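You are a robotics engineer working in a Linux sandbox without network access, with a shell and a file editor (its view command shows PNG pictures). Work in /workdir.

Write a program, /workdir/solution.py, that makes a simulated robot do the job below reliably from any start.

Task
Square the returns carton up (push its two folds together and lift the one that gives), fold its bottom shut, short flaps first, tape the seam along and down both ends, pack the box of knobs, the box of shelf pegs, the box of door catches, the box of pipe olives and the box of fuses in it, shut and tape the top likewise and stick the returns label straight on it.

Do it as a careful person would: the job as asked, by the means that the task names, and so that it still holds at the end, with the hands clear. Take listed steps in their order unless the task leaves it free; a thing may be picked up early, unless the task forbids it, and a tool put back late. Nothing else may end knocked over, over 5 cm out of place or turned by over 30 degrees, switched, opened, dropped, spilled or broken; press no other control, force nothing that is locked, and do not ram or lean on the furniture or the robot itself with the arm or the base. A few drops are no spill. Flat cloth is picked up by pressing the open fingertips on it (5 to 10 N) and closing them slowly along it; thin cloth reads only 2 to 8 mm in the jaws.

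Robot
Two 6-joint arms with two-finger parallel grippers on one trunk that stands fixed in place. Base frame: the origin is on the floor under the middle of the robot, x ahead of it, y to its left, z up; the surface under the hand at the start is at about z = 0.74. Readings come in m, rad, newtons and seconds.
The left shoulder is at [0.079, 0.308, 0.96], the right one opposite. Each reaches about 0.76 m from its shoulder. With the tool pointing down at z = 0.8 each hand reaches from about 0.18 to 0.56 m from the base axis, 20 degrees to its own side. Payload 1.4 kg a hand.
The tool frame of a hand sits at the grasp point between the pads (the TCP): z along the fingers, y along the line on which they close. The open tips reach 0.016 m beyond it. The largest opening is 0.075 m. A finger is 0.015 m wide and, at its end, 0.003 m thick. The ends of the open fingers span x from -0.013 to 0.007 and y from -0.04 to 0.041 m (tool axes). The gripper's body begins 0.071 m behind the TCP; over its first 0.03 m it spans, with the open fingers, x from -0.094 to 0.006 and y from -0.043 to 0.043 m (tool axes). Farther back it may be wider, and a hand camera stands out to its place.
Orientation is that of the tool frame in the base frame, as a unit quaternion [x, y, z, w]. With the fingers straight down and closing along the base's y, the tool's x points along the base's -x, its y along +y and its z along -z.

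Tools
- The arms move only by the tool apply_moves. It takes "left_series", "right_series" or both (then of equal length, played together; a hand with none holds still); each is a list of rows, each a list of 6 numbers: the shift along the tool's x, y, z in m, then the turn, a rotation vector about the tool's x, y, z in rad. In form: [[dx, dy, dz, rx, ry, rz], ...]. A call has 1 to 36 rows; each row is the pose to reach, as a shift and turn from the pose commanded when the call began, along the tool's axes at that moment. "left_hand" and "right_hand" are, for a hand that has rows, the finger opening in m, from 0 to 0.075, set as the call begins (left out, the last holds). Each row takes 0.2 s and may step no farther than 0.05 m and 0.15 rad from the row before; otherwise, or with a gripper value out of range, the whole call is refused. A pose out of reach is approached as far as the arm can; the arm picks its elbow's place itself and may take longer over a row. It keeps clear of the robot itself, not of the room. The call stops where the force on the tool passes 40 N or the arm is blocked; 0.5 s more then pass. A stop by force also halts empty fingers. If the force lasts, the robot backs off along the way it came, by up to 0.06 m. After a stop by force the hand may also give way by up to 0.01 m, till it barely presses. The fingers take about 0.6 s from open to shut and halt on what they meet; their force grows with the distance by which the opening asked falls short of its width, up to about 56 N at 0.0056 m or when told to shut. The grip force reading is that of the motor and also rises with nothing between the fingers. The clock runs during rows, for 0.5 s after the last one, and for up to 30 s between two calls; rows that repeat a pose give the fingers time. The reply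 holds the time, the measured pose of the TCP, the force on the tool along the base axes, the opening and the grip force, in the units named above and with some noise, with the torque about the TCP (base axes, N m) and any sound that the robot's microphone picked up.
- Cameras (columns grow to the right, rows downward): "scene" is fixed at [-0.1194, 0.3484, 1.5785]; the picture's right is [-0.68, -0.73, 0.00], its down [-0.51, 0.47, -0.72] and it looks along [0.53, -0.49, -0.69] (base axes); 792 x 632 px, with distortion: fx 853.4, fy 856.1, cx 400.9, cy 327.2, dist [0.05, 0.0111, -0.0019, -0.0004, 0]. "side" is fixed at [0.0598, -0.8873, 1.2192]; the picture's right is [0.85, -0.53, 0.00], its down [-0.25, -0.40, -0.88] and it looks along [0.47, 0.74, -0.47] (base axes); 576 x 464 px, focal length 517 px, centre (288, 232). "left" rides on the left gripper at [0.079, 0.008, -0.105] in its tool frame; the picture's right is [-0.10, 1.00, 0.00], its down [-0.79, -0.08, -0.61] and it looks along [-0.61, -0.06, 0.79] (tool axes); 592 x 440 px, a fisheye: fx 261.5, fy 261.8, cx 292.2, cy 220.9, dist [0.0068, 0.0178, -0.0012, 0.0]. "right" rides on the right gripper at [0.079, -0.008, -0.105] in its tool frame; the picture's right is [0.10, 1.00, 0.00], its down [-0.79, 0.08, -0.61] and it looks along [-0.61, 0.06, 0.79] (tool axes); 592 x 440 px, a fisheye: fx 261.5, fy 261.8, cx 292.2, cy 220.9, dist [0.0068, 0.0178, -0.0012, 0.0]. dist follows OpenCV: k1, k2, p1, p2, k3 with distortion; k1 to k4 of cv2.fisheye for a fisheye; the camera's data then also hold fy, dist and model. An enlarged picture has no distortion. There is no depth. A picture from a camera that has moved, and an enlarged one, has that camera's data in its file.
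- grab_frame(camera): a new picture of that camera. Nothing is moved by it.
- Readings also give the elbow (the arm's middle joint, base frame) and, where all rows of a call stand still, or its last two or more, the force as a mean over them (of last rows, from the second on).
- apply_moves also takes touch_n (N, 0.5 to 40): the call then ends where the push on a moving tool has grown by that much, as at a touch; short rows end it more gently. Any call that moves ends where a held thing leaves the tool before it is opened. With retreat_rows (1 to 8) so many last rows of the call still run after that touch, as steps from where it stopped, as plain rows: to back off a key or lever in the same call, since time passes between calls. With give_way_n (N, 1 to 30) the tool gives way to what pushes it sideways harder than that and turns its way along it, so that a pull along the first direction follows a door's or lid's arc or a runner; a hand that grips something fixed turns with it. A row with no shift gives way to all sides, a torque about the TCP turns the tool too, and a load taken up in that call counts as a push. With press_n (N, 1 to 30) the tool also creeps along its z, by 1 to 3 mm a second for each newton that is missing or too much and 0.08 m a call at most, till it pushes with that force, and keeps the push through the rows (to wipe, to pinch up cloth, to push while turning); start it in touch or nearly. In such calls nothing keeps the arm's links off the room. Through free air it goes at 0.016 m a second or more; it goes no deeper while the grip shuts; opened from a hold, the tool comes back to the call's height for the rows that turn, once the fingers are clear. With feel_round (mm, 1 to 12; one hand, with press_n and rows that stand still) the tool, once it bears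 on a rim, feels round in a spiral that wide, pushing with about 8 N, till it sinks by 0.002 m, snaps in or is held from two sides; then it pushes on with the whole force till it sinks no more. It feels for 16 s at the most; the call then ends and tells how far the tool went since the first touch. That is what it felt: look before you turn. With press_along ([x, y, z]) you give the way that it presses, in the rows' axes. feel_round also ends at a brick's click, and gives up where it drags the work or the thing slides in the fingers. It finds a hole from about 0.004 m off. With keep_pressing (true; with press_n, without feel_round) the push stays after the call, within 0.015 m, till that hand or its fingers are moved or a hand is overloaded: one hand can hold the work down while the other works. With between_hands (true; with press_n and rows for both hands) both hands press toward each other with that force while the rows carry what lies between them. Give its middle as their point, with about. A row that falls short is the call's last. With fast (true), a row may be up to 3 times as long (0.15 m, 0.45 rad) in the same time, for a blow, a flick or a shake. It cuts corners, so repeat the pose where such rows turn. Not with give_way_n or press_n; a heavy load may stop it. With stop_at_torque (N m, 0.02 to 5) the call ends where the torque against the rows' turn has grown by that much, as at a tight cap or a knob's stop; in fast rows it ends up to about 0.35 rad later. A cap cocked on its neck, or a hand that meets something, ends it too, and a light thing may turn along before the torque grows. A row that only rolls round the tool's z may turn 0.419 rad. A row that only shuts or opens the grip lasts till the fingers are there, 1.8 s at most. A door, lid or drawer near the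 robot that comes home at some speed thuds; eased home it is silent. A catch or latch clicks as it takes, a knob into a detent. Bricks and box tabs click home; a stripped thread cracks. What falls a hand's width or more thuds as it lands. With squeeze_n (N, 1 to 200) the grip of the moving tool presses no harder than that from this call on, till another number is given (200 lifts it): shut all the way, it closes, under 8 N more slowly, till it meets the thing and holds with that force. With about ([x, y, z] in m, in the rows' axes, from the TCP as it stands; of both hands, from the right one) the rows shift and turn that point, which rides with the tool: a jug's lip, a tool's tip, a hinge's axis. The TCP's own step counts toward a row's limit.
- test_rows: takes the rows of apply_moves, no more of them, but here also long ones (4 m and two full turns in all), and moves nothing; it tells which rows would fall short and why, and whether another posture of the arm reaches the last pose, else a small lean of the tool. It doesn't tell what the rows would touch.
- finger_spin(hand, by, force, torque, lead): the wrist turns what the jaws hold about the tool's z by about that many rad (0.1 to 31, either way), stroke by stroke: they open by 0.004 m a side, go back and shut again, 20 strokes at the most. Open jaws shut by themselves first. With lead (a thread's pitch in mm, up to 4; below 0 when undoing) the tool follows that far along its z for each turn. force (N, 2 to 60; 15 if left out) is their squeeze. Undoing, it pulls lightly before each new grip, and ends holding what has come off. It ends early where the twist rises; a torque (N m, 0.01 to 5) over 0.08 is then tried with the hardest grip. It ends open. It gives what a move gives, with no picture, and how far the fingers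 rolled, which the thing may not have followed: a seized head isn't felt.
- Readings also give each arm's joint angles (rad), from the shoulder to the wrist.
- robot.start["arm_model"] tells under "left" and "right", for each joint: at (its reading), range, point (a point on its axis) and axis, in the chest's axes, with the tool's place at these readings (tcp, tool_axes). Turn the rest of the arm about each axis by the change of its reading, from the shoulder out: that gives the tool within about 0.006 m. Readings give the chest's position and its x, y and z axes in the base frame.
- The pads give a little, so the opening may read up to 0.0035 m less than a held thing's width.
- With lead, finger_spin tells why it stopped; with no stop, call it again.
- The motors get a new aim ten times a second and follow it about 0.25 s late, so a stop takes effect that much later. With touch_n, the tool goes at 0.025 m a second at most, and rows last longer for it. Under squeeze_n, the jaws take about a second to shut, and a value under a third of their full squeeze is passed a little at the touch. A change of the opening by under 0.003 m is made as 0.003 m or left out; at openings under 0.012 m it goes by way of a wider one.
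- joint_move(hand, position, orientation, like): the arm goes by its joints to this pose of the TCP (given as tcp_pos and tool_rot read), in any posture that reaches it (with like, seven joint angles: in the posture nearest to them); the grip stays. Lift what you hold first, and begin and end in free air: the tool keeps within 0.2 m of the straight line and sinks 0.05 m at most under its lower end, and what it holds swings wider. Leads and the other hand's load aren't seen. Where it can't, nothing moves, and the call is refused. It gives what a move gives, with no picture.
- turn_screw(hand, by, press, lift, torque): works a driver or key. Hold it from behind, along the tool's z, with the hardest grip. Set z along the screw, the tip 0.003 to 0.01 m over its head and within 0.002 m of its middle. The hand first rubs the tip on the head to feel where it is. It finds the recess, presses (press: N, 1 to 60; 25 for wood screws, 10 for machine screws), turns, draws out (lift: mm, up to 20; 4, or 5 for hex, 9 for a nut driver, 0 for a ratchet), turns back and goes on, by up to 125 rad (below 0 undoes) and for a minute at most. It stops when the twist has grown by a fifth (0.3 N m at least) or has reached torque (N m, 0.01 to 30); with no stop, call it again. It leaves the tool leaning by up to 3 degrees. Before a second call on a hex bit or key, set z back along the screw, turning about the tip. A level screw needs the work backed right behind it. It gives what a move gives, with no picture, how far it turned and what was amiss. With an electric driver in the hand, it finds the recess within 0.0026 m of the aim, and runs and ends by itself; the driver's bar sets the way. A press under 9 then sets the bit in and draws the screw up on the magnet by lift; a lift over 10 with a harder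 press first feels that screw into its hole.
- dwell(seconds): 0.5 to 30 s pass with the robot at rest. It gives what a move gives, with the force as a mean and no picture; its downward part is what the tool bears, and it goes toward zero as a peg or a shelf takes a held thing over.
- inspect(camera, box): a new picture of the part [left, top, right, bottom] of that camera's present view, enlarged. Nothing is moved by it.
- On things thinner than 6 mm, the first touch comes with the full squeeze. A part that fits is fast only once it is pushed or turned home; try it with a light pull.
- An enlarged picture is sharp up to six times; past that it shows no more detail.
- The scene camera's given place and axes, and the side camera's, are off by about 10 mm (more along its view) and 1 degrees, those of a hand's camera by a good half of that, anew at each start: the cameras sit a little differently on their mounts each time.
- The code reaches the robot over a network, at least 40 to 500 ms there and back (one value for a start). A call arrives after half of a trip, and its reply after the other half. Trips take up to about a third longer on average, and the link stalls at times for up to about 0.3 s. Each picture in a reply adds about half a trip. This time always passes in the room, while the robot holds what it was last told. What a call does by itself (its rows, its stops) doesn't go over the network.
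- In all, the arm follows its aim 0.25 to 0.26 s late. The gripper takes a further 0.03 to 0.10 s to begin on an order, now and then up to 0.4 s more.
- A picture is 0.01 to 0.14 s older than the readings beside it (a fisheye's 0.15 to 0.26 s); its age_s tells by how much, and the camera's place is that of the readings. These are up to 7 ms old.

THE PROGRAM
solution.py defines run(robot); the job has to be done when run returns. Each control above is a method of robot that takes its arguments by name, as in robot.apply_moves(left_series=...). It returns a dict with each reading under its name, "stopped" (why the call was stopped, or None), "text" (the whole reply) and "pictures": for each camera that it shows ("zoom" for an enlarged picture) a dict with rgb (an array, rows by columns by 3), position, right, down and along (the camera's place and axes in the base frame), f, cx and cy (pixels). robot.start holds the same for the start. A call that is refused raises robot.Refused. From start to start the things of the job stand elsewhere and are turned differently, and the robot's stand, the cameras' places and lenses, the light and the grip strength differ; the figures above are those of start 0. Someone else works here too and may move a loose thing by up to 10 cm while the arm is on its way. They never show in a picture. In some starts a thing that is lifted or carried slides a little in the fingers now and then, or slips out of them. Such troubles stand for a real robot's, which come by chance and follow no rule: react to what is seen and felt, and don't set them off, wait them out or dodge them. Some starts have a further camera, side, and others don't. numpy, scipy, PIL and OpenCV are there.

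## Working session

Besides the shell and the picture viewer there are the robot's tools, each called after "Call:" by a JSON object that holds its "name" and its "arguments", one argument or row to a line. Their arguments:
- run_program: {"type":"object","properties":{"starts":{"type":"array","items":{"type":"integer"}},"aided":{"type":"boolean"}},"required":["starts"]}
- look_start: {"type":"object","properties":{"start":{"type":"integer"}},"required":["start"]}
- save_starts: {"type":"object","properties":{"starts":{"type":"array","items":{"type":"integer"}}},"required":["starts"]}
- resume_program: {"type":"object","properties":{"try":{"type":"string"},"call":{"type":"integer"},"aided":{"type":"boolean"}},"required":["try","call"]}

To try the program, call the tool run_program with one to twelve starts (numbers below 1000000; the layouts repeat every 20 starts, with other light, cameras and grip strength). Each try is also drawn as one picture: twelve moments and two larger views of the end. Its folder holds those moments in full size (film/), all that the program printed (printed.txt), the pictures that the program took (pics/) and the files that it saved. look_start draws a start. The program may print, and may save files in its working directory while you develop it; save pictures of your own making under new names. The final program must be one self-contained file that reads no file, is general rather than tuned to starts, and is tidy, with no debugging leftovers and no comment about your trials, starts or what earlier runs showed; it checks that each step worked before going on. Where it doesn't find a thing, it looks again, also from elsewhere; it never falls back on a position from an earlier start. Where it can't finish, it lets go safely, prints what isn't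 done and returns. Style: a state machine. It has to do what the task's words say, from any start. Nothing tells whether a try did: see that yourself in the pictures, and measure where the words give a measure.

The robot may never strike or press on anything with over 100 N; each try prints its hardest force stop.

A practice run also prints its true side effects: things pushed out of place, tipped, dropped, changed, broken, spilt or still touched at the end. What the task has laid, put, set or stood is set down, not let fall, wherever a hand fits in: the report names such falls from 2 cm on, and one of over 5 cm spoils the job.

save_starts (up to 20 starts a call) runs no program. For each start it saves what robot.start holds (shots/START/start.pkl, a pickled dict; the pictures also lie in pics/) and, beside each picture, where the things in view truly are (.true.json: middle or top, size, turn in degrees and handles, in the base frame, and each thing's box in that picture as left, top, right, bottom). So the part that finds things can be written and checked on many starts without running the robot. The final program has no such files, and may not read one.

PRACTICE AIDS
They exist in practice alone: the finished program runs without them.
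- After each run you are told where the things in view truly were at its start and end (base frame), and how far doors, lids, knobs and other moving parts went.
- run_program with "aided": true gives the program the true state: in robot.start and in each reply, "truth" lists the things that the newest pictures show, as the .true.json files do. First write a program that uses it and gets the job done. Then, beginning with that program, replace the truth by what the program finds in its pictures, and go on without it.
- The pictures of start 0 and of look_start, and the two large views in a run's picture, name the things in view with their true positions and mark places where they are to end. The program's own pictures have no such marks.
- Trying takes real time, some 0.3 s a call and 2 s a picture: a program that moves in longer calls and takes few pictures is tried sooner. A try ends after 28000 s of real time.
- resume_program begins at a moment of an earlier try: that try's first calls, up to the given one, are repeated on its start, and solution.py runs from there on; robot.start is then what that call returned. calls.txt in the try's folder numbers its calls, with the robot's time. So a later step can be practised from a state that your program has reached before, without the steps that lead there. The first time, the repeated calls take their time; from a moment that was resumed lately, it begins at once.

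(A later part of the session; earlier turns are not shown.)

```bash
cd /workdir && cat src/c_motion.py src/d_things.py
```

```text
# ----------------------------------------------------------------------------
# Moving the arms.
# ----------------------------------------------------------------------------
ROW_TIME, ROW_SHIFT, ROW_TURN, ROWS = 0.2, 0.049, 0.148, 36
SIDE = {"left": 1, "right": -1}
PARKED = {hand: pose((0.27, 0.5 * side, 1.0), aimed(0.75 * side, 0.35)) for hand, side in SIDE.items()}


class Slipped(Trouble):
    """A held thing has left the fingers."""


class Path:
    """Poses for a tool, and how it is to push in each: with a force at a point of the tool, and a twist."""

    def __init__(self, poses, force=NOWHERE, point=TIP, twist=NOWHERE):
        self.poses = np.reshape(poses, (-1, 4, 4))
        force = np.broadcast_to(force, (len(self.poses), 3))
        self.wrench = np.hstack([force, twist + np.cross(along(self.poses, point), force)])


class Arm:
    """One arm: where it is, where it is meant to be, and what it holds."""

    def __init__(self, hand, reply):
        self.hand = hand
        self.linkage = AS_READ[hand]
        self.read(reply)
        self.rest()
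        self.let_go()

    def read(self, reply):
        R = Rotation.from_quat(reply[self.hand + "_tool_rot"]).as_matrix()
        self.reported = pose(reply[self.hand + "_tcp_pos"], R)
        self.readings = AS_READ[self.hand].inverse(self.reported)[0]
        self.angles = reply[self.hand + "_joint angles"]
        self.width = reply[self.hand + "_gripper_width"]

    def rest(self):
        """Takes the present posture for the one that is commanded."""
        self.meant = self.sent = self.readings
        self.wrench, self.trend, self.trim = np.zeros((3, 6))

    def take(self, weight, middle, balls=NO_BALLS):
        self.weight, self.middle, self.held = weight, middle, balls

    def let_go(self):
        self.take(0.0, NOWHERE)

    @property
    def joints(self):
        """The readings, less what the joints give under the present load."""
        return self.readings - self.linkage.give * (self.sent - self.readings)

    @property
    def now(self):
        return self.linkage.forward(self.joints)

    @property
    def goal(self):
        return self.linkage.forward(self.meant)

    def balls(self, Q=None, width=None):
        return self.linkage.balls(self.joints if Q is None else Q, self.width if width is None else width, self.held)

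    def bearing(self, poses, wrench):
        """The postures for some poses, and those to command so that the soft joints hold them under load."""
        Q = self.linkage.inverse(poses)[0]
        load = np.concatenate(np.broadcast_arrays(Z, np.cross(along(poses, self.middle), Z)), -1) * self.weight
        return Q, Q + self.linkage.torques(Q, wrench + load) * (1 + self.linkage.give) / STIFFNESS

    def strain(self, poses, loaded):
        """How far commanded postures lie ahead of their poses, as a share of what an arm bears for long."""
        distance, angle = gap(self.linkage.forward(loaded), poses)
        return np.maximum(distance / 0.12, angle / 0.42)

    def commands(self, poses, wrench, brief=False):
        """The postures to command for a row of poses, each joint led by as much as friction holds it back."""
        (Q, loaded), trends = self.bearing(poses, wrench), []
        if not brief:
            loaded = Q + times(1 / np.maximum(self.strain(poses, loaded), 1), loaded - Q)
        for step in np.diff(np.vstack([self.meant, Q]), axis=0):
            self.trend = np.clip(self.trend + step / 0.006, -1, 1)
            trends.append(self.trend)
        self.meant, self.wrench = Q[-1], wrench[-1]
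        return np.clip(loaded + FRICTION_LAG * trends + self.trim, JOINT_LOW, JOINT_HIGH)


class Motion:
    """Plans free ways for the two arms, and turns poses in the base frame into rows."""

    def __init__(self, robot):
        self.robot = robot
        self.arms = {hand: Arm(hand, robot.start) for hand in HANDS}
        self.room = dict(FIXTURES)
        self.heard = []

    def read(self, reply):
        for arm in self.arms.values():
            arm.read(reply)
        self.heard += [sound.strip() for sound in str(reply.get("heard") or "").split(",") if sound]
        self.reply = reply  # DEV
        return reply

    def blocks(self, but=()):
        return [b for name, blocks in self.room.items() if name not in but for b in blocks]

    def rate(self, hand, poses, width=0.0, but=(), solid=(), held=NO_BALLS, wrench=None, **exempt):
        """How well an arm can take each row of poses: about its least gap, in m, or below zero."""
        arm = self.arms[hand]
        Q, spare = arm.linkage.inverse(poses)
        if wrench is not None:
            loaded = arm.bearing(poses, wrench)[1]
            spare = np.minimum(spare, 0.05 + np.minimum(loaded - JOINT_LOW, JOINT_HIGH - loaded).min(-1))
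        spare = np.atleast_1d(spare.min(-1))
        score, reached = spare - 1, spare > 0.04
        if reached.any():
            balls = arm.linkage.balls(Q.reshape(-1, *Q.shape[-2:])[reached], width, held)
            gaps = gaps_of(balls, [*self.blocks(but), *solid], **exempt)
            score[reached] = np.minimum(gaps.min(-1), 0.08 * spare[reached])
        return score

    def move(self, paths, speed=0.1, turn=0.7, grip=None, hold=0, brief=False, **options):
        """Takes each hand of paths through its poses, all in step, and sets the grips that are named."""
        paths = {hand: path if isinstance(path, Path) else Path(path) for hand, path in paths.items()}
        count = max([len(path.poses) for path in paths.values()] + [1])
        ways, lengths = {}, np.zeros(count)
        for hand in {*paths, *(grip or ())}:
            arm = self.arms[hand]
            poses, wrench = arm.goal[None], arm.wrench[None]
            if hand in paths:
                poses, wrench = np.concatenate([poses, paths[hand].poses]), np.vstack([wrench, paths[hand].wrench])
            index = np.minimum(np.arange(count + 1), len(poses) - 1)
            ways[hand] = poses[index], wrench[index]
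            told = arm.linkage.forward(arm.bearing(*ways[hand])[1])
            distance, angle = gap(told[:-1], told[1:])
            lengths = np.max([lengths, distance / (speed * ROW_TIME), angle / (turn * ROW_TIME)], 0)
        marks = np.concatenate([[0], np.cumsum(lengths + 1e-6)])
        stops = [0] + [marks[i + 1] for i in range(count) if i == count - 1 or lengths[i:i + 2].max() > 1]
        rows = np.concatenate([np.linspace(a, b, math.ceil(b - a) + 1)[1:] for a, b in zip(stops, stops[1:])])
        place = np.interp(np.pad(rows, (0, hold), "edge"), marks, np.arange(count + 1))
        i = np.minimum(place.astype(int), count - 1)
        s = place - i
        self.send({hand: self.arms[hand].commands(between(poses[i], poses[i + 1], s),
                                                  wrench[i] + times(s, wrench[i + 1] - wrench[i]), brief)
                   for hand, (poses, wrench) in ways.items()}, grip, **options)

    def send(self, postures, grip=None, **options):
        """Plays rows of postures, with more of them between those that lie too far apart."""
        postures = {hand: np.vstack([self.arms[hand].sent, Q]) for hand, Q in postures.items()}
        while True:
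            poses = {hand: AS_READ[hand].forward(Q) for hand, Q in postures.items()}
            steps = [np.maximum(*np.divide(gap(T[:-1], T[1:]), [[ROW_SHIFT], [ROW_TURN]])) for T in poses.values()]
            long = np.flatnonzero(np.max(steps, 0) > 1)
            if not len(long):
                break
            postures = {hand: np.insert(Q, long + 1, (Q[long] + Q[long + 1]) / 2, 0) for hand, Q in postures.items()}
        call = {hand + "_hand": float(width) for hand, width in (grip or {}).items()}
        first = 0
        while first < len(steps[0]):
            rows = {hand: inv(T[first]) @ T[first + 1:first + 1 + ROWS] for hand, T in poses.items()}
            wide = np.max([gap(S, pose())[1] for S in rows.values()], 0) > 2.6
            n = int(np.argmax(wide)) if wide.any() else len(wide)
            for hand, S in rows.items():
                call[hand + "_series"] = np.hstack([origin(S), rotvec(S[:, :3, :3])])[:n].round(6).tolist()
            reply = self.read(self.robot.apply_moves(**call, **options))
            first, call = first + n, {}
            for hand, Q in postures.items():
                self.arms[hand].sent = Q[first]
            self.trace(postures, first == len(steps[0]))  # DEV
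            self.check(reply, postures)

    def check(self, reply, hands):
        """Raises Trouble if a call was cut short, with the commanded poses known again."""
        short = [key for key in reply if key.startswith(("left hand", "right hand"))]
        if not reply["stopped"] and not short:
            return
        for hand in sorted(HANDS, key=lambda hand: hand in hands):
            self.anchor(self.arms[hand])
        why = reply["stopped"] or short[0]
        raise (Slipped if "left the tool" in why else Trouble)(why.split(";")[0])

    def anchor(self, arm):
        """Commands an arm to stay where it is."""
        arm.rest()
        turn = Rotation.from_matrix(arm.reported[:3, :3]).as_quat()
        try:
            self.read(self.robot.joint_move(hand=arm.hand, position=origin(arm.reported).tolist(),
                                            orientation=turn.tolist(), like=arm.angles))
        except self.robot.Refused:
            arm.rest()

    def grip(self, widths, hold=2, **options):
        self.move({}, grip=widths, hold=hold, **options)

    def off_course(self, hand):
        arm = self.arms[hand]
        return origin(arm.now) - origin(arm.goal)

    def settle(self, *hands, within=0.002):
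        """Takes up what the joints' friction has left of the way to the poses that are meant.
        A hand that is farther off has met something, and is left as it is."""
        for most in (0.014, 0.022, 0.022):
            postures = {}
            for arm in map(self.arms.get, hands):
                distance, angle = gap(arm.now, arm.goal)
                if within < max(distance, 0.1 * angle) < most:
                    left = np.clip(arm.meant - arm.joints, -0.06, 0.06)
                    trend = np.where(np.abs(left) > 0.002, np.sign(left), arm.trend)
                    arm.trim = arm.trim + np.where(trend * arm.trend > 0, left, 0)
                    arm.trend = trend
                    postures[arm.hand] = arm.commands(arm.goal[None], arm.wrench[None]).repeat(2, 0)
            if not postures:
                return
            self.send(postures)
            hands, within = list(postures), 1.4 * within

    def way(self, hand, T, width, other, margin):
        """Postures along a free way to a pose, with the other arm in the posture given, if any; or None."""
        arm, solid = self.arms[hand], self.blocks()
        partner = None if other is None else self.arms[OTHER[hand]].balls(other)
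        goal = np.clip(arm.linkage.inverse(T)[0], JOINT_LOW, JOINT_HIGH)
        if gaps_of(arm.balls(goal, width), [], other=partner) < 0.002:
            return None

        def gaps(Q):
            out = dot(arm.linkage.chain(Q)[0][..., 4, :] - SHOULDER[hand], heading(Q[..., 0]))
            return np.minimum(out - 0.03, gaps_of(arm.balls(Q, width), solid, other=partner))

        return route(arm.meant, goal, gaps, margin)

    def ways(self, goals, widths, margin):
        """A free way for each hand, if they go one after the other; or None."""
        orders = [list(goals), list(goals)[::-1]][:len(goals)]
        for order, margin in [(order, m) for m in (margin, margin / 2, margin / 5) for order in orders]:
            ways, other = {}, self.arms[OTHER[order[0]]].joints
            for hand in order:
                ways[hand] = self.way(hand, goals[hand], widths[hand], other, margin)
                if ways[hand] is None:
                    break
                other = ways[hand][-1]
            else:
                return ways
        for hand in goals: note("  no way", hand, origin(self.arms[hand].now).round(2), origin(goals[hand]).round(2), "other", origin(self.arms[OTHER[hand]].now).round(2), [(n, round(float(gaps_of(self.arms[hand].balls(Q, widths[hand]), b)), 3)) for Q in (self.arms[hand].meant, self.arms[hand].linkage.inverse(goals[hand])[0]) for n, b in self.room.items() if gaps_of(self.arms[hand].balls(Q, widths[hand]), b) < 0.01], [round(float(gaps_of(self.arms[hand].balls(Q, widths[hand]), [], other=self.arms[OTHER[hand]].balls())), 3) for Q in (self.arms[hand].meant, self.arms[hand].linkage.inverse(goals[hand])[0])])  # DEV
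        return None

    def travel(self, goals, grip=None, margin=0.025, speed=0.23):
        """Goes to poses through free air, round whatever is in the way: both arms at once where they can."""
        grip = grip or {}
        widths = {hand: max(self.arms[hand].width, grip.get(hand, 0)) for hand in goals}
        ways = self.ways(goals, widths, margin)
        if ways is None and len(goals) == 2 and goals is not PARKED:
            self.travel(PARKED)
            ways = self.ways(goals, widths, margin)
        if ways is None:
            raise Trouble("an arm finds no free way")
        turns = [{hand: Q} for hand, Q in ways.items()]
        if len(ways) == 2:
            count = max(map(len, ways.values()))
            both = {hand: ndimage.zoom(Q, (count / len(Q), 1), order=1, mode="nearest") for hand, Q in ways.items()}
            left, right = (self.arms[hand].balls(both[hand], widths[hand]) for hand in HANDS)
            if off_balls(*left, *right).min() > margin:
                turns = [both]
        for postures in turns:
            for hand in postures:
                self.arms[hand].trim = np.zeros(6)
            self.move({hand: self.arms[hand].linkage.forward(Q) for hand, Q in postures.items()}, speed, 0.68,
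                      {hand: grip[hand] for hand in postures if hand in grip}, hold=1)

    def calls(self):  # DEV
        return getattr(self.robot, "_n", 1) - 1 + getattr(self, "base", 0)  # DEV

    def trace(self, hands, last):  # DEV
        reply = self.reply  # DEV
        s = f"[{self.calls()}] t={reply['time_s']:.1f}"  # DEV
        for h in sorted(hands):  # DEV
            arm = self.arms[h]  # DEV
            e = (origin(arm.now) - origin(arm.goal)) * 1000 * last  # DEV
            a = deg(gap(arm.now, arm.goal)[1]) * last  # DEV
            s += f" {h[0]} p={(origin(arm.now) * 1000).round().astype(int).tolist()} e={e.round().astype(int).tolist()} a={a:.0f} F={np.round(reply[h + '_force']).astype(int).tolist()} w={arm.width * 1000:.0f}{'/%.0f' % reply[h + '_gripper_force'] if reply[h + '_gripper_force'] > 3 and arm.width > 0.0009 else ''}".replace(", ", ",")  # DEV
        s += "".join(f" | {k}: {v}" for k, v in reply.items() if v and not k.startswith(("left_", "right_", "chest", "text", "time_s", "pictures", "truth", "arm_model", "stops so", "stopped in")) and "joints allow" not in k)  # DEV
        note("   ", s[:300])  # DEV


# ----------------------------------------------------------------------------
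# The things of the job. Colours are ranges of brightness, hue (degrees) and strength; see class View.
# ----------------------------------------------------------------------------
class Colour:
    def __init__(self, bright, hue, strength):
        self.bright, self.hue, self.strength = bright, hue, strength

    def __call__(self, tones):
        """How well some tones fit, from 0 to 1."""
        def within(value, low, high, soft):
            return np.clip(np.minimum(value - low, high - value) / soft + 0.5, 0, 1)

        bright, red, yellow = np.moveaxis(tones, -1, 0)
        half = (self.hue[1] - self.hue[0]) / 2
        hue = wrap(deg(np.arctan2(yellow, red)) - self.hue[0] - half, 360)
        return (within(bright, *self.bright, 0.3) * within(hue, -half - 4, half + 4, 8)
                * within(np.hypot(red, yellow), *self.strength, 0.1))


class Thing:
    """Something made of blocks, with most of its colour round its heart. The parts named in round are drums."""
    round = ()
    heart = NOWHERE
    period = math.pi

    def __init__(self, T, size, colour):
        self.T, self.size, self.colour = T, np.asarray(size), colour

    def placed(self, T):
        thing = object.__new__(type(self))
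        thing.__dict__.update(self.__dict__, T=T)
        return thing

    def moved(self, by):
        return self.placed(nudged(self.T, by))

    def postures(self):
        """The thing in each of the ways that it can lie on the table."""
        return [self]

    def blocks(self):
        return [block(self.T, *self.size)]

    def bounds(self):
        """Blocks to keep clear of; the first is the part that is gripped."""
        return self.blocks()

    def seamless(self):
        """For each block, those of its faces (-x, +x, -y, +y, -z, +z) whose edges don't show."""
        return np.zeros((len(self.blocks()), 6), bool)

    def surface(self, tones):
        """How much some tones look like the thing."""
        return self.colour(tones)

    def likeness(self, inner, outer, part):
        """How much the tones on the two sides of a step in a picture look like those at the thing's edge."""
        return self.colour(inner) * (1 - self.colour(outer))


# The tape gun's frame: origin in the roller's middle, x from the handle to the roller, y toward the roll,
# z up when it lies on its side plate.
GUN_HEIGHT, ROLLER = 0.029, 0.012
GUN_MIDDLE, HANDLE, HUB = vec(-0.14, 0.045, 0), vec(-0.233, 0.0335, 0), vec(-0.106, 0.059, 0)
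RED = Colour((3.2, 5.4), (20, 44), (0.7, 3))
TAPE = Colour((3.4, 5.4), (54, 74), (0.78, 3))


class Gun(Thing):
    round = (1, 2)
    heart = HUB
    period = 2 * math.pi
    weight, middle, squeeze = 4.0, GUN_MIDDLE, 200

    def __init__(self):
        super().__init__(pose((0, 0, TABLE + GUN_HEIGHT)), (0.31, 0.02, 0.058), RED)

    def blocks(self):
        return [block(self.T @ pose(HANDLE), 0.124, 0.019, 0.028),
                block(self.T @ pose(HUB), 0.073, 0.073, 0.05), block(self.T @ pose(HUB), 0.1075, 0.1075, 0.048)]

    def bounds(self):
        return [block(self.T @ pose(HANDLE), 0.124, 0.02, 0.03), block(self.T @ pose((-0.072, 0.05, 0)), 0.168, 0.124, 0.058)]

    def balls(self):
        return np.array([(0, 0, z, 0.013) for z in (-0.016, 0.016)] + [(-0.035, 0.015, 0, 0.026)]
                        + [(*(HUB + 0.027 * heading(a)), 0.031) for a in np.arange(6) * math.pi / 3]
                        + [(x, HANDLE[1], 0, 0.018) for x in (-0.18, -0.215, -0.25, -0.282)])

    def likeness(self, inner, outer, part):
        return np.where(part == 2, TAPE(inner), RED(inner) * (1 - RED(outer)))


class HeldGun(Gun):
    """The gun in the fingers. It is moved along its own axes, and turned about the grip."""

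    def __init__(self, tool, grip):
        super().__init__()
        self.T, self.pivot = tool @ inv(grip), pose(origin(grip))

    def moved(self, by):
        return self.placed(self.T @ nudged(self.pivot, by) @ inv(self.pivot))


# The carton's frame: origin in the middle between its walls, x along the long walls, z along the tube.
# Sides 0 to 3 face +x, +y, -x and -y. Ends are 1 (toward +z) and -1. A flap's angle is 0 when it
# stands straight and a right angle when it is shut.
LENGTH, WIDTH, BOARD = 0.24, 0.17, 0.0036
HINGE = (0.047, 0.0505)
FLAP, SLIT = 0.0862, 0.003
SHORT, LONG = (0, 2), (1, 3)
SHUT, FLAT = math.pi / 2, rad(2)
LID = HINGE[1] + BOARD / 2
CARTON_WEIGHT = 1.1
KRAFT = Colour((3.0, 5.5), (50, 74), (0.3, 1.0))


class Carton(Thing):
    def __init__(self, T, corner=SHUT, flaps=None):
        super().__init__(T, (LENGTH, WIDTH, 2 * LID), KRAFT)
        self.corner = corner
        self.flaps = flaps or {(end, side): 0.0 for end in (1, -1) for side in range(4)}

    def folded(self, sides, angle):
        return Carton(self.T, self.corner, {**self.flaps, **{(1, side): angle for side in sides}})

    def moved(self, by):
        """The carton shifted and turned by six numbers, then sheared by one and its flaps folded by eight."""
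        flaps = {key: angle + more for (key, angle), more in zip(self.flaps.items(), by[7:])}
        return Carton(nudged(self.T, by), self.corner + by[6], flaps)

    def upended(self):
        """The same carton, counted from its other end."""
        flaps = {(end, side): self.flaps[-end, -side % 4] for end, side in self.flaps}
        return Carton(self.T @ np.diag([1.0, -1, -1, 1]), math.pi - self.corner, flaps)

    def wall(self, side):
        """A wall's pose: origin in its middle, x along it, y inward, z along the tube."""
        c, s = math.cos(self.corner), math.sin(self.corner)
        ax, ay, mx, my = ((c, s, LENGTH, 0), (-1, 0, c * WIDTH, s * WIDTH))[side % 2]
        k = 1 if side < 2 else -1
        return self.T @ [[k * ax, -k * ay, 0, k * (mx + ay * BOARD) / 2], [k * ay, k * ax, 0, k * (my - ax * BOARD) / 2],
                         [0, 0, 1, 0], [0, 0, 0, 1]]

    def hinge(self, side, end=1):
        return self.wall(side) @ [[end, 0, 0, 0], [0, 1, 0, 0], [0, 0, end, end * HINGE[side % 2]], [0, 0, 0, 1]]

    def flap(self, side, angle):
        """A flap's pose: origin in the middle of its hinge, x along that, y out of its inner face, z to its edge."""
        return self.hinge(side) @ pose(R=rot(-X, angle))

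    def blocks(self):
        """Each side's wall and its two flaps."""
        out = []
        for side in range(4):
            span = (WIDTH, LENGTH)[side % 2]
            out.append((self.wall(side), np.array([span / 2, BOARD / 2, HINGE[side % 2]])))
            for end in (1, -1):
                c, s = math.cos(self.flaps[end, side]), math.sin(self.flaps[end, side])
                T = self.hinge(side, end) @ [[1, 0, 0, 0], [0, c, s, s * FLAP / 2], [0, -s, c, c * FLAP / 2], [0, 0, 0, 1]]
                out.append((T, np.array([span / 2 - SLIT, BOARD / 2, FLAP / 2])))
        return out

    def seamless(self):
        out = np.zeros((12, 6), bool)
        out[::3, 4:] = True
        for side in range(4):
            bend = self.corner if side % 2 == 0 else math.pi - self.corner
            out[3 * side, :2] = bend < 0.4, math.pi - bend < 0.4
            for i, end in ((1, 1), (2, -1)):
                out[3 * side + i, 4] = abs(self.flaps[end, side]) < 0.4
                if min(self.flaps[end, long] for long in LONG) > rad(70):
                    out[3 * side + i, 5 if side in LONG else slice(None)] = True
        return out

    def likeness(self, inner, outer, part):
        return 0.1 + 0.9 * KRAFT(inner)

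    def grounded(self):
        """The carton raised or lowered till it rests on the table."""
        return self.placed(raised(self.T, TABLE - corners(self.blocks())[:, 2].min()))


def flat_carton(x, y, yaw):
    return Carton(lying(x, y, 0, yaw) @ pose(R=rot(X, SHUT)), FLAT).grounded()


BOXES = {"knobs": ((0.085, 0.045, 0.036), Colour((3, 5.4), (-75, -20), (0.22, 3))),
         "shelf pegs": ((0.07, 0.045, 0.03), Colour((3, 5.4), (120, 190), (0.24, 3))),
         "door catches": ((0.09, 0.04, 0.034), Colour((3.3, 5.4), (46, 64), (0.9, 3))),
         "pipe olives": ((0.06, 0.042, 0.032), Colour((3, 5.4), (220, 255), (0.3, 3))),
         "fuses": ((0.065, 0.04, 0.028), Colour((3.3, 5.4), (75, 92), (0.9, 3)))}
PRINT = Colour((3.9, 6), (-200, 200), (-1, 0.27))
WHITE = Colour((4.7, 6), (-200, 200), (-1, 0.25))
WOOD = Colour((4.2, 5.6), (54, 80), (0.28, 0.85))


class Box(Thing):
    """One of the small boxes: coloured, with white print."""
    weight, middle, squeeze = 1.0, NOWHERE, 15

    def __init__(self, name, order=(0, 1, 2)):
        size, colour = np.take(BOXES[name][0], order), BOXES[name][1]
        super().__init__(pose((0, 0, TABLE + size[2] / 2)), size, colour)
        self.name, self.faded = name, Colour(colour.bright, colour.hue, (0.8 * colour.strength[0], 3))

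    def postures(self):
        """Flat, on a side, and on end."""
        return [Box(self.name, order) for order in ((0, 1, 2), (0, 2, 1), (1, 2, 0))]

    def balls(self):
        return np.array([(k * (self.size[0] / 2 - 0.017), 0, 0, 0.024) for k in (-1, 0, 1)])

    def surface(self, tones):
        return np.maximum(self.colour(tones), 0.6 * PRINT(tones))

    def likeness(self, inner, outer, part):
        return np.maximum(self.faded(inner), 0.7 * PRINT(inner)) * (1 - self.colour(outer)) * (1 - 0.7 * PRINT(outer))


class Label(Thing):
    """The label on its feeder. Its x runs from the end that stands out to the end that sticks."""

    def __init__(self):
        super().__init__(pose((0, 0, TABLE + 0.075)), (0.114, 0.076, 0.0004), WHITE)

    def bounds(self):
        return [self.blocks()[0], block(self.T @ pose((0.026, 0, -0.038)), 0.106, 0.12, 0.074)]


LABEL_BITE = vec(-0.04, 0, 0)


class HeldLabel(Label):
    """The label in the fingers, as three leaves that droop one after the other."""

    def __init__(self, T, bends=rad([13, 6])):
        super().__init__()
        self.T, self.bends, self.colour = T, bends, PRINT

    def moved(self, by):
        return HeldLabel(nudged(self.T @ pose(LABEL_BITE), by) @ pose(-LABEL_BITE), self.bends + by[6:])

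    def blocks(self):
        third = self.size[0] / 3
        leaves = [self.T @ pose(-third * X)]
        for bend in self.bends:
            leaves.append(leaves[-1] @ pose(third / 2 * X, rot(Y, bend)) @ pose(third / 2 * X))
        return [block(T, third, *self.size[1:]) for T in leaves]

    def seamless(self):
        out = np.zeros((3, 6), bool)
        out[1:, 0] = out[:2, 1] = True
        return out

    def flattened(self):
        """Its pose, if it is lowered onto something level with the fingers where they are."""
        R = rot(Z, yaw_of(axis(self.T, 1)) - math.pi / 2)
        return pose(at(self.T, LABEL_BITE), R) @ pose(-LABEL_BITE)
```

```bash
cd /workdir && cat src/e_sight.py src/f_eyes.py
```

```text
# ----------------------------------------------------------------------------
# Pictures, and the outlines of things in them.
# ----------------------------------------------------------------------------
TONES = np.array([[1 / 3, 1, 0.5], [1 / 3, -1, 0.5], [1 / 3, 0, -1]], np.float32)
EDGES = [(a, b, sa, sb) for a, b in ((0, 1), (1, 2), (0, 2)) for sa in (-1, 1) for sb in (-1, 1)]


def screened(eye, P, blocks, slack=0.003):
    """Which points lie behind one of some blocks, as seen from an eye or from one eye each."""
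    far = norm(P - eye)
    out = np.zeros(far.shape, bool)
    for T, half in blocks:
        start, way = (eye - origin(T)) @ T[:3, :3], unit(P - eye) @ T[:3, :3] + 1e-12
        a, b = (-half - start) / way, (half - start) / way
        enter, leave = np.minimum(a, b).max(-1), np.maximum(a, b).min(-1)
        out |= (enter + 2e-4 < leave) & (enter > 0) & (enter < far - slack)
    return out


def behind(eye, P, middles, radii):
    """Which points lie behind one of some balls, as an eye sees them."""
    to = middles - eye
    ahead = to @ unit(P - eye).T
    return ((ahead > 0) & (ahead < norm(P - eye)) & (ahead ** 2 > (dot(to, to) - radii ** 2)[..., None])).any(-2)


class View:
    """A picture and its camera. Its tones are brightness, redness and yellowness, as logarithms; the last two
    give a colour's hue and strength."""

    def __init__(self, picture, camera):
        self.camera = camera
        R = np.column_stack([picture[key] for key in ("right", "down", "along")])
        self.T = self.given = pose(picture["position"], Rotation.from_matrix(R).as_matrix())
        self.f = vec(picture["f"], picture.get("fy", picture["f"]))
        self.centre = vec(picture["cx"], picture["cy"])
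        self.fisheye = picture.get("model") == "fisheye"
        self.dist = np.array(picture.get("dist", np.zeros(5)), float)
        self.size = vec(*picture["rgb"].shape[1::-1])
        self.tone = np.log(cv2.GaussianBlur(picture["rgb"].astype(np.float32), (0, 0), 0.7) + 8) @ TONES
        self.screen = NO_BALLS
        self.rgb = picture["rgb"]  # DEV

    def project(self, P):
        x, y, z = np.moveaxis((P - origin(self.T)) @ self.T[:3, :3], -1, 0)
        k = self.dist
        if self.fisheye:
            r = np.hypot(x, y) + 1e-12
            t = np.arctan2(r, z)
            s = t * (1 + t * t * (k[0] + t * t * (k[1] + t * t * (k[2] + t * t * k[3])))) / r
            a, b = x * s, y * s
        else:
            a, b = x / np.maximum(z, 1e-3), y / np.maximum(z, 1e-3)
            r2 = np.minimum(a * a + b * b, 1.5)
            s = 1 + r2 * (k[0] + r2 * (k[1] + r2 * k[4]))
            a, b = a * s + 2 * k[2] * a * b + k[3] * (r2 + 2 * a * a), b * s + k[2] * (r2 + 2 * b * b) + 2 * k[3] * a * b
        return np.stack([a, b], -1) * self.f + self.centre

    def inside(self, uv, margin=3):
        ok = (uv > margin).all(-1) & (uv < self.size - 1 - margin).all(-1)
        if self.fisheye:
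            ok &= norm(uv - self.centre) < self.size[0] / 2 - 8 - margin
        return ok

    def read(self, uv):
        """The tones at some places."""
        flat = np.ascontiguousarray(uv.reshape(-1, 2), np.float32)
        rows = np.resize(flat, (len(flat) // 1000 + 1, 1000, 2))
        out = cv2.remap(self.tone, rows, None, cv2.INTER_LINEAR, borderMode=cv2.BORDER_REPLICATE)
        return out.reshape(-1, 3)[:len(flat)].reshape(*uv.shape[:-1], 3)

    def hidden(self, P, blocks=()):
        """Which points lie behind the robot or behind one of some blocks."""
        return behind(origin(self.T), P, self.screen[:, :3], self.screen[:, 3]) | screened(origin(self.T), P, blocks)

    def sample(self, P, blocks=()):
        """The tones at some points, and which of those are in sight."""
        uv = self.project(P)
        return self.read(uv), self.inside(uv) & ~self.hidden(P.reshape(-1, 3), blocks).reshape(P.shape[:-1])

    def ridges(self, reach):
        """For eight directions, how much more of an edge lies within some pixels of each place than is usual there."""
        smooth = cv2.GaussianBlur(self.tone, (0, 0), 1.0)
        gx, gy = (cv2.Sobel(smooth, cv2.CV_32F, k, 1 - k) / 8 for k in (1, 0))
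        xx, xy, yy = (cv2.GaussianBlur(dot(a, b), (0, 0), 1.5) for a, b in ((gx, gx), (gx, gy), (gy, gy)))
        out = []
        for angle in np.arange(8) * math.pi / 4:
            across = np.maximum(0, (xx - yy) * math.cos(angle) + 2 * xy * math.sin(angle) - 0.6 * (xx + yy))
            near = cv2.dilate(across / (0.4 * (xx + yy) + 1e-4), np.ones((2 * reach + 1,) * 2))
            out.append(near - cv2.blur(near, (8 * reach + 1,) * 2))
        return np.array(out)


def rim(half, eye, step):
    """Points of a drum's rim on the end that faces an eye, with the ways along the rim and into the drum."""
    out = heading(np.linspace(0, 2 * math.pi, max(12, int(6.3 * half[0] / step)), endpoint=False))
    return out * half[0] + Z * half[2] * np.sign(eye[2]), np.cross(Z, out), -out


def contour(half, eye, step, seamless):
    """Points of a block's outline as an eye sees it, with the ways along the outline and into the block."""
    found = []
    for a, b, sa, sb in EDGES:
        c = 3 - a - b
        n = int(2 * half[c] / step + 0.3)
        if (sa * eye[a] > half[a]) != (sb * eye[b] > half[b]) and half[c] > 0.004 \
                and not seamless[2 * a + (sa > 0)] and not seamless[2 * b + (sb > 0)]:
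            edge = np.zeros((3, n, 3))
            edge[0, :, a], edge[0, :, b], edge[1, :, c] = sa * half[a], sb * half[b], 1
            edge[2] = -edge[0] / math.hypot(half[a], half[b])
            edge[0, :, c] = ((np.arange(n) + 0.5) * 2 / max(n, 1) - 1) * half[c]
            found.append(edge)
    return np.concatenate(found + [np.zeros((3, 0, 3))], 1)


class Outline:
    """Points on the edges of a thing that a camera sees, with the normals that point off the thing."""

    def __init__(self, view, thing, others=(), spacing=9):
        blocks, seamless, found = thing.blocks(), thing.seamless(), []
        for i, (T, half) in enumerate(blocks):
            eye = (origin(view.T) - origin(T)) @ T[:3, :3]
            step = min(max(0.004, spacing * norm(eye) / min(view.f[0], 1000)), half.max() / 3)
            found.append(rim(half, eye, step) if i in thing.round else contour(half, eye, step, seamless[i]))
        part = np.concatenate([np.full(len(edges[0]), i) for i, edges in enumerate(found)])
        local, ahead, inward = (np.concatenate(v) for v in zip(*found))
        T = np.array([T for T, _ in blocks])[part]
        P = at(T, local)
        uv = view.project(P)
        normal = unit(view.project(P + 1e-3 * along(T, ahead)) - uv)[:, ::-1] * (1, -1)
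        normal = times(-np.sign(dot(view.project(P + 1e-3 * along(T, inward)) - uv, normal) + 1e-12), normal)
        solid = [b for i, b in enumerate(blocks) if i not in thing.round]
        keep = view.inside(uv) & ~view.hidden(P, [*solid, *others])
        self.view, self.thing = view, thing
        self.part, self.local, self.P, self.uv, self.normal = (v[keep] for v in (part, local, P, uv, normal))
        self.scale = view.f[0] / norm(self.P - origin(view.T))
        self.blur = np.hypot(0.6, 0.0008 * self.scale)

    def slopes(self, changes):
        """How many pixels each point moves off the thing as the camera is nudged, and as the thing's parts change."""
        g = columns(*(dot(self.view.project(self.P + 1e-5 * e) - self.uv, self.normal) / 1e-5 for e in (X, Y, Z)))
        camera = -np.hstack([g, np.cross(self.P - origin(self.view.T), g)])
        return camera, dot(at(changes[:, self.part], self.local), g).T

    def steps(self, reach):
        """For each point, the likeliest steps in the picture across its edge: how far off they lie and their weights."""
        pitch = np.maximum(0.7, 0.0005 * self.scale)
        n = int(np.clip(np.max(reach / pitch, initial=0), 6, 90)) + 6
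        across = np.arange(-n, n + 1) * pitch[:, None]
        line = self.uv[:, None] + across[..., None] * self.normal[:, None]
        tangent = self.normal[:, ::-1] * (1, -1) * pitch[:, None]
        tones = np.mean([self.view.read(line + k * tangent[:, None]) for k in (-5, -2.5, 0, 2.5, 5)], 0)
        slope = norm(ndimage.gaussian_filter1d(tones, 1.1, axis=1, order=1) * (1, 1.5, 1.5))
        low, mid, high = slope[:, 5:-7], slope[:, 6:-6], slope[:, 7:-5]
        place = across[:, 6:-6] + pitch[:, None] * np.clip((high - low) / (2 * (2 * mid - low - high) + 1e-9), -0.5, 0.5)
        beside = ndimage.uniform_filter1d(tones, 3, axis=1)
        weight = (mid > low) & (mid >= high) & self.view.inside(line[:, 6:-6])
        weight = weight * mid ** 2 / (mid ** 2 + 0.014 ** 2)
        weight = weight * self.thing.likeness(beside[:, 2:-10], beside[:, 10:-2], self.part[:, None])
        best = np.argsort(-weight, axis=1)[:, :6]
        return np.take_along_axis(place, best, 1), np.take_along_axis(weight, best, 1)

    def met(self, slack=1.0):
        """How well each point lies on a step in the picture."""
        place, weight = self.steps(3 * slack * self.blur)
        return (weight * np.exp(-0.5 * (place / (1.3 * slack * self.blur[:, None])) ** 2)).max(1)


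def evidence(met):
    """How much some points of an outline speak for it (above zero) or against it."""
    return float(np.log((met + 0.1) / 0.35).sum())


def consensus(J, place, weight, blur, mean, cov, starts):
    """The change that brings most points of an outline onto steps in the pictures, from several first guesses.
    Also gives what the pictures tell of that change, as an information matrix."""
    values, vectors = np.linalg.eigh(cov)
    root = (vectors * np.sqrt(np.maximum(values, 0)))[:, values > 1e-12]
    A, base = J @ root, J @ mean
    n = root.shape[1]
    z = np.random.default_rng(0).normal(size=(starts, n)) * np.linspace(0.3, 1.5, starts)[:, None]
    z[0] = np.linalg.lstsq(root, -mean, rcond=None)[0]
    spread = norm(A) * (0.5 if starts > 1 else 0)
    pairs = (A[:, :, None] * A[:, None, :]).reshape(len(A), n * n)
    for width in (1, 0.7, 0.5, 0.35, 0.25, 0.17, 0.1, 0.05, 0, 0, 0, 0):
        sigma = np.hypot(1.3 * blur, width * spread)
        off = (place - (z @ A.T + base)[..., None]) / sigma[:, None]
        met = weight * np.exp(-0.5 * np.minimum(off * off, 50))
        share = met / (met.sum(2, keepdims=True) + 0.08)
        trust = 0.25 * share.sum(2) / sigma ** 2
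        aim = dot(share, place) / (share.sum(2) + 1e-9) - base
        z = np.linalg.solve((trust @ pairs).reshape(-1, n, n) + np.eye(n), ((trust * aim) @ A)[..., None])[..., 0]
        if width == 0.17 and starts > 24:
            z = z[np.argsort(0.5 * dot(z, z) - 0.25 * np.log(1 + met.max(2) / 0.08).sum(1))[:starts // 2]]
    k = int(np.argmax(0.25 * np.log(1 + met.max(2) / 0.08).sum(1) - 0.5 * dot(z, z)))
    return mean + root @ z[k], (J.T * trust[k]) @ J


class Fit:
    """A thing fitted to its outlines in some views. The covariance is that of six nudges for each view's camera
    and then of the thing's own changes."""

    def __init__(self, views, thing, cov, others=(), starts=(40, 8, 1), first=None):
        cameras, n = [view.T for view in views], 6 * len(views)
        self.change = np.zeros(len(cov)) if first is None else np.concatenate([np.zeros(n), first])
        for count, share in zip(starts + (0,), (1, 0.4, 0.1, 0)[-len(starts) - 1:]):
            self.thing = thing.moved(self.change[n:])
            for i, view in enumerate(views):
                view.T = nudged(cameras[i], self.change[6 * i:])
            outlines = [Outline(view, self.thing, others) for view in views]
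            if not count:
                break
            parts = np.array([[T for T, _ in thing.moved(self.change[n:] + 1e-5 * e).blocks()]
                              for e in np.eye(len(cov) - n + 1, len(cov) - n)])
            rows = []
            for i, outline in enumerate(outlines):
                J = np.zeros((len(outline.uv), len(cov)))
                J[:, 6 * i:6 * i + 6], J[:, n:] = outline.slopes((parts[:-1] - parts[-1]) / 1e-5)
                rows.append((J, *outline.steps(3 * share * np.sqrt(dot(J @ cov, J))), outline.blur))
            step, self.information = consensus(*map(np.concatenate, zip(*rows)), -self.change, cov, count)
            self.change = self.change + step
        self.met = [outline.met() for outline in outlines]
        self.part = np.concatenate([outline.part for outline in outlines])
        self.count = len(self.part)
        self.share = float((np.concatenate(self.met) > 0.3).sum() / max(self.count, 1))
        self.evidence = evidence(np.concatenate(self.met))
        self.cameras = [view.T for view in views]
        for view, T in zip(views, cameras):
            view.T = T


def search(views, thing, reach, turns, count=5):
    """The likeliest few places for a thing within some reach of where it is, turned about the vertical."""
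    line = np.arange(-reach, reach + 1e-6, 0.01)
    shifts = np.hstack([*choices(line, line), np.zeros((len(line) ** 2, 1))])
    score = np.zeros((len(turns), len(shifts)))
    for view in views:
        ridges = view.ridges(int(np.clip(0.008 * view.f[0] / norm(origin(view.T) - origin(thing.T)), 3, 12)))
        screen, view.screen = view.screen, NO_BALLS
        for k, turn in enumerate(turns):
            outline = Outline(view, thing.placed(nudged(thing.T, vec(0, 0, 0, 0, 0, turn))), spacing=24)
            uv = view.project(outline.P + shifts[:, None])
            way = np.round(yaw_of(outline.normal) * 8 / math.pi).astype(int) % 8
            u, v = np.moveaxis(np.clip(uv, 0, view.size - 1).astype(int), -1, 0)
            score[k] += (ridges[way, v, u] * view.inside(uv)).sum(1)
        view.screen = screen
    cube = score.reshape(len(turns), len(line), len(line))
    peaks = np.flatnonzero(cube == ndimage.maximum_filter(cube, 3))
    best = zip(*np.unravel_index(peaks[np.argsort(-score.flat[peaks])[:count]], score.shape))
    return [thing.placed(nudged(thing.T, np.append(shifts[i], (0, 0, turns[k])))) for k, i in best]


# ----------------------------------------------------------------------------
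# Knowing where things are. One Kalman filter holds the errors of both arms and of the fixed cameras,
# and the carton, which is what they are measured by.
# ----------------------------------------------------------------------------
SPAN = {"left": slice(0, 19), "right": slice(19, 38), "scene": slice(38, 44), "side": slice(44, 50)}
CARTON = slice(50, 65)
ARM_USUAL = np.append(np.zeros(17), (0.08, 0.15))
ARM_DOUBT = np.concatenate([[0.01] * 3, [0.015] * 2, rad([1, 1, 1, 4, 2, 4]), [0.006] * 3, [0.01] * 3, [0.035, 0.06]])
CAMERA_DOUBT = vec(0.012, 0.012, 0.012, 0.015, 0.015, 0.015)
HAND_PLAY = vec(0.0015, 0.0015, 0.0015, 0.004, 0.004, 0.004)


def doubt(shift, turn, height=0.001, tilt=0.004):
    """How far off a pose may be."""
    return vec(shift, shift, height, tilt, tilt, turn)


def carton_doubt(shift, turn, shear=0.02, flaps=None, **more):
    """How far off the carton may be; flaps tells it for some of those at its upper end."""
    return np.concatenate([doubt(shift, turn, **more), [shear], [(flaps or {}).get(side, 0.03) for side in range(4)], [0.02] * 4])


def nudge_between(A, B):
    return np.concatenate([origin(B) - origin(A), rotvec(B[..., :3, :3] @ np.swapaxes(A[..., :3, :3], -1, -2))], -1)


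def ground(x_range, y_range, z, step):
    """A level grid of points."""
    xs, ys = (np.arange(low, high + 1e-6, step) for low, high in (x_range, y_range))
    return vec(xs[:, None], ys, z)


def mosaic(views, P, colour, blocks=()):
    """How much of a colour the views see at each of some points, and how many views see it."""
    total, count = np.zeros((2, *P.shape[:-1]))
    for view in views:
        tones, seen = view.sample(P, blocks)
        total, count = total + colour(tones) * seen, count + seen
    return total / (count + 0.2), count


class Eyes:
    def __init__(self, motion):
        self.motion, self.arms = motion, motion.arms
        self.errors = np.concatenate([ARM_USUAL, ARM_USUAL, np.zeros(12)])
        self.correct_arms()
        self.cov = np.diag(np.concatenate([ARM_DOUBT, ARM_DOUBT, CAMERA_DOUBT, CAMERA_DOUBT, np.zeros(15)]) ** 2)
        self.carton = None
        pictures = motion.robot.start["pictures"]
        self.fixed = {name: self.view(pictures[name], name) for name in ("scene", "side") if name in pictures}
        if self.fixed.get("side") and getattr(motion.robot, "no_side", False): del self.fixed["side"]  # DEV

    def take(self, camera, P=None):
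        """A new view; with some points, an enlarged one that holds them."""
        if P is None:
            reply = self.motion.robot.grab_frame(camera=camera)
        else:
            whole = self.aligned(self.fixed[camera])
            uv = whole.project(P)
            middle = np.clip((uv.min(0) + uv.max(0)) / 2, 0, whole.size)
            half = whole.size * np.clip((np.ptp(uv, axis=0) / whole.size).max() / 2 + 0.06, 0.1, 0.5)
            middle = np.clip(middle, half, whole.size - half)
            reply = self.motion.robot.inspect(camera=camera, box=[int(v) for v in (*middle - half, *middle + half)])
        self.truth = {t["name"]: t for t in reply.get("truth", [])}  # DEV
        return self.view(next(iter(reply["pictures"].values())), camera)

    def view(self, picture, camera):
        view = View(picture, camera)
        view.arms = {hand: (arm.joints, arm.width, arm.held) for hand, arm in self.arms.items()}
        if camera in HANDS:
            view.mounted = inv(self.arms[camera].reported) @ view.given
        view.call = self.motion.calls()  # DEV
        return self.aligned(view)

    @staticmethod
    def camera(view, errors):
        if view.camera in HANDS:
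            return Linkage(view.camera, errors).camera(view.arms[view.camera][0], view.mounted)
        return nudged(view.given, errors)

    def aligned(self, view):
        """The view with its camera, and the robot in it, where they are now thought to have been."""
        view.T = self.camera(view, self.errors[SPAN[view.camera]])
        balls = {hand: np.column_stack(self.arms[hand].linkage.balls(*state)) for hand, state in view.arms.items()}
        view.screen = np.vstack([np.delete(b, CAMERA, 0) if hand == view.camera else b for hand, b in balls.items()])
        return view

    def expect(self, carton, sigma):
        """Says where the carton should be now, and how far off that may be."""
        self.carton = carton
        self.cov[CARTON], self.cov[:, CARTON] = 0, 0
        self.cov[CARTON, CARTON] = np.diag(sigma ** 2)
        self.motion.room["carton"] = carton.blocks()

    def loosen(self, sigma):
        self.cov[CARTON, CARTON] += np.diag(sigma ** 2)

    def fit(self, views, others=(), **options):
        """The carton fitted to some views, without yet being believed."""
        M = np.zeros((6 * len(views) + 15, len(self.cov)))
        M[-15:, CARTON] = np.eye(15)
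        play = np.zeros(len(M))
        for i, view in enumerate(map(self.aligned, views)):
            errors = self.errors[SPAN[view.camera]]
            moved = np.array([self.camera(view, errors + 1e-5 * e) for e in np.eye(len(errors))])
            M[6 * i:6 * i + 6, SPAN[view.camera]] = nudge_between(view.T, moved).T / 1e-5
            play[6 * i:6 * i + 6] = HAND_PLAY * (1 if view.camera in HANDS else 0.15)
        cov = M @ self.cov @ M.T + np.diag(play ** 2 + 1e-11)
        fit = Fit(views, self.carton, cov, others, **options)
        fit.M, fit.cov = M, cov
        return fit

    def believe(self, fit):
        spread = self.cov @ fit.M.T
        self.errors = self.errors + (spread @ np.linalg.solve(fit.cov, fit.change))[:CARTON.start]
        told = np.linalg.solve(np.eye(len(fit.cov)) + fit.information @ fit.cov, fit.information)
        self.cov -= spread @ (told + told.T) @ spread.T / 2
        self.carton = fit.thing
        self.motion.room["carton"] = self.carton.blocks()
        self.correct_arms()

    def correct_arms(self):
        for hand, arm in self.arms.items():
            arm.linkage = Linkage(hand, self.errors[SPAN[hand]])

    def pin(self):
        """Lets the carton's present place and heading define the frame that everything is counted in."""
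        known = CARTON.start + np.array([0, 1, 5])
        self.cov -= self.cov[:, known] @ np.linalg.solve(self.cov[np.ix_(known, known)], self.cov[known])

    def gains(self, hand, Q):
        """How much a look from each of some postures would tell of an arm's errors."""
        errors = self.errors[SPAN[hand]]
        moved = np.array([Linkage(hand, errors + 1e-5 * e).camera(Q) for e in np.eye(len(errors))])
        M = np.moveaxis(nudge_between(Linkage(hand, errors).camera(Q), moved) / 1e-5 / (2 * HAND_PLAY), 0, -1)
        return np.linalg.slogdet(np.eye(6) + M @ self.cov[SPAN[hand], SPAN[hand]] @ np.swapaxes(M, 1, 2))[1]

    def refine(self, thing, views, sigma, others=(), **options):
        """A thing other than the carton, fitted to the views that show it best."""
        P = corners(thing.blocks())
        worth = [view.sample(P, others)[1].mean() ** 2 * math.sqrt(view.f[0]) / norm(origin(view.T) - P.mean(0)) for view in views]
        views = [views[i] for i in np.argsort(worth)[::-1][:3]]
        play = [HAND_PLAY * (0.4 if view.camera in HANDS else 1) for view in views]
        return Fit(views, thing, np.diag(np.concatenate([*play, sigma]) ** 2), others, **options)

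    def candidates(self, thing, views, x_range, y_range, others):
        """Fits of a thing where its colour shows within some bounds, at its height and turned any way."""
        step, z = 0.005, origin(thing.T)[2]
        P = ground(x_range, y_range, z, step)
        shown = mosaic(views, P, thing.colour, others)[0]
        blobs = ndimage.gaussian_filter(shown, 0.018 / step) - ndimage.gaussian_filter(shown, 0.06 / step)
        peaks = np.flatnonzero((blobs == ndimage.maximum_filter(blobs, 13)) & (blobs > max(0.01, 0.3 * blobs.max())))
        centred = thing.placed(pose(-thing.heart))
        body = np.concatenate([at(T, np.hstack(choices(*[np.linspace(-0.9, 0.9, 6)] * 2, [0])) * half)
                               for T, half in centred.blocks()[:2]])
        line = np.arange(-8, 9) * step
        dx, dy, yaw = choices(line, line, np.arange(0, thing.period, rad(10)))
        cells = np.moveaxis(at(lying(dx, dy, 0, yaw), body)[..., :2] / step + 50, -1, 0)
        fits = []
        for x, y, _ in P.reshape(-1, 3)[peaks[np.argsort(-blobs.flat[peaks])[:3]]]:
            patch = np.array([ground((x - 0.25, x + 0.25), (y - 0.25, y + 0.25), z + k * thing.size[2], step) for k in (-0.4, 0.4)])
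            cover = ndimage.map_coordinates(mosaic(views, patch, thing.surface, others)[0].mean(0), cells, order=1).mean(1)
            for _ in range(4):
                k = int(np.argmax(cover))
                guess = thing.placed(lying(x + dx[k, 0], y + dy[k, 0], z, yaw[k, 0]) @ centred.T)
                fits.append(self.refine(guess, views, doubt(0.006, 0.12), others, starts=(16, 4)))
                cover[((np.hypot(dx - dx[k], dy - dy[k]) < 0.016) & (np.abs(wrap(yaw - yaw[k], thing.period)) < 0.4))[:, 0]] = 0
            if max(fit.share for fit in fits) > 0.65:
                break
        return fits

    def locate(self, postures, views, x_range, y_range, others, least=0.4):
        """A thing found in one of its postures, with at least some share of its outline seen; or None."""
        best, score = None, 0
        for thing in postures:
            fits = self.candidates(thing, views, x_range, y_range, others)
            if fits:
                fit = max(fits, key=lambda fit: (fit.share - 0.2) * math.sqrt(fit.count))
                fit = self.refine(fit.thing, views, doubt(0.003, 0.06), others, starts=(16, 1))
                if fit.count >= 12 and fit.share > max(least, score):
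                    best, score = thing.placed(level(fit.thing.T, origin(thing.T)[2])), fit.share + 0.05
                    self.last = fit  # DEV
            if score > 0.88:
                break
        if not best: self.last = None  # DEV
        return best
```

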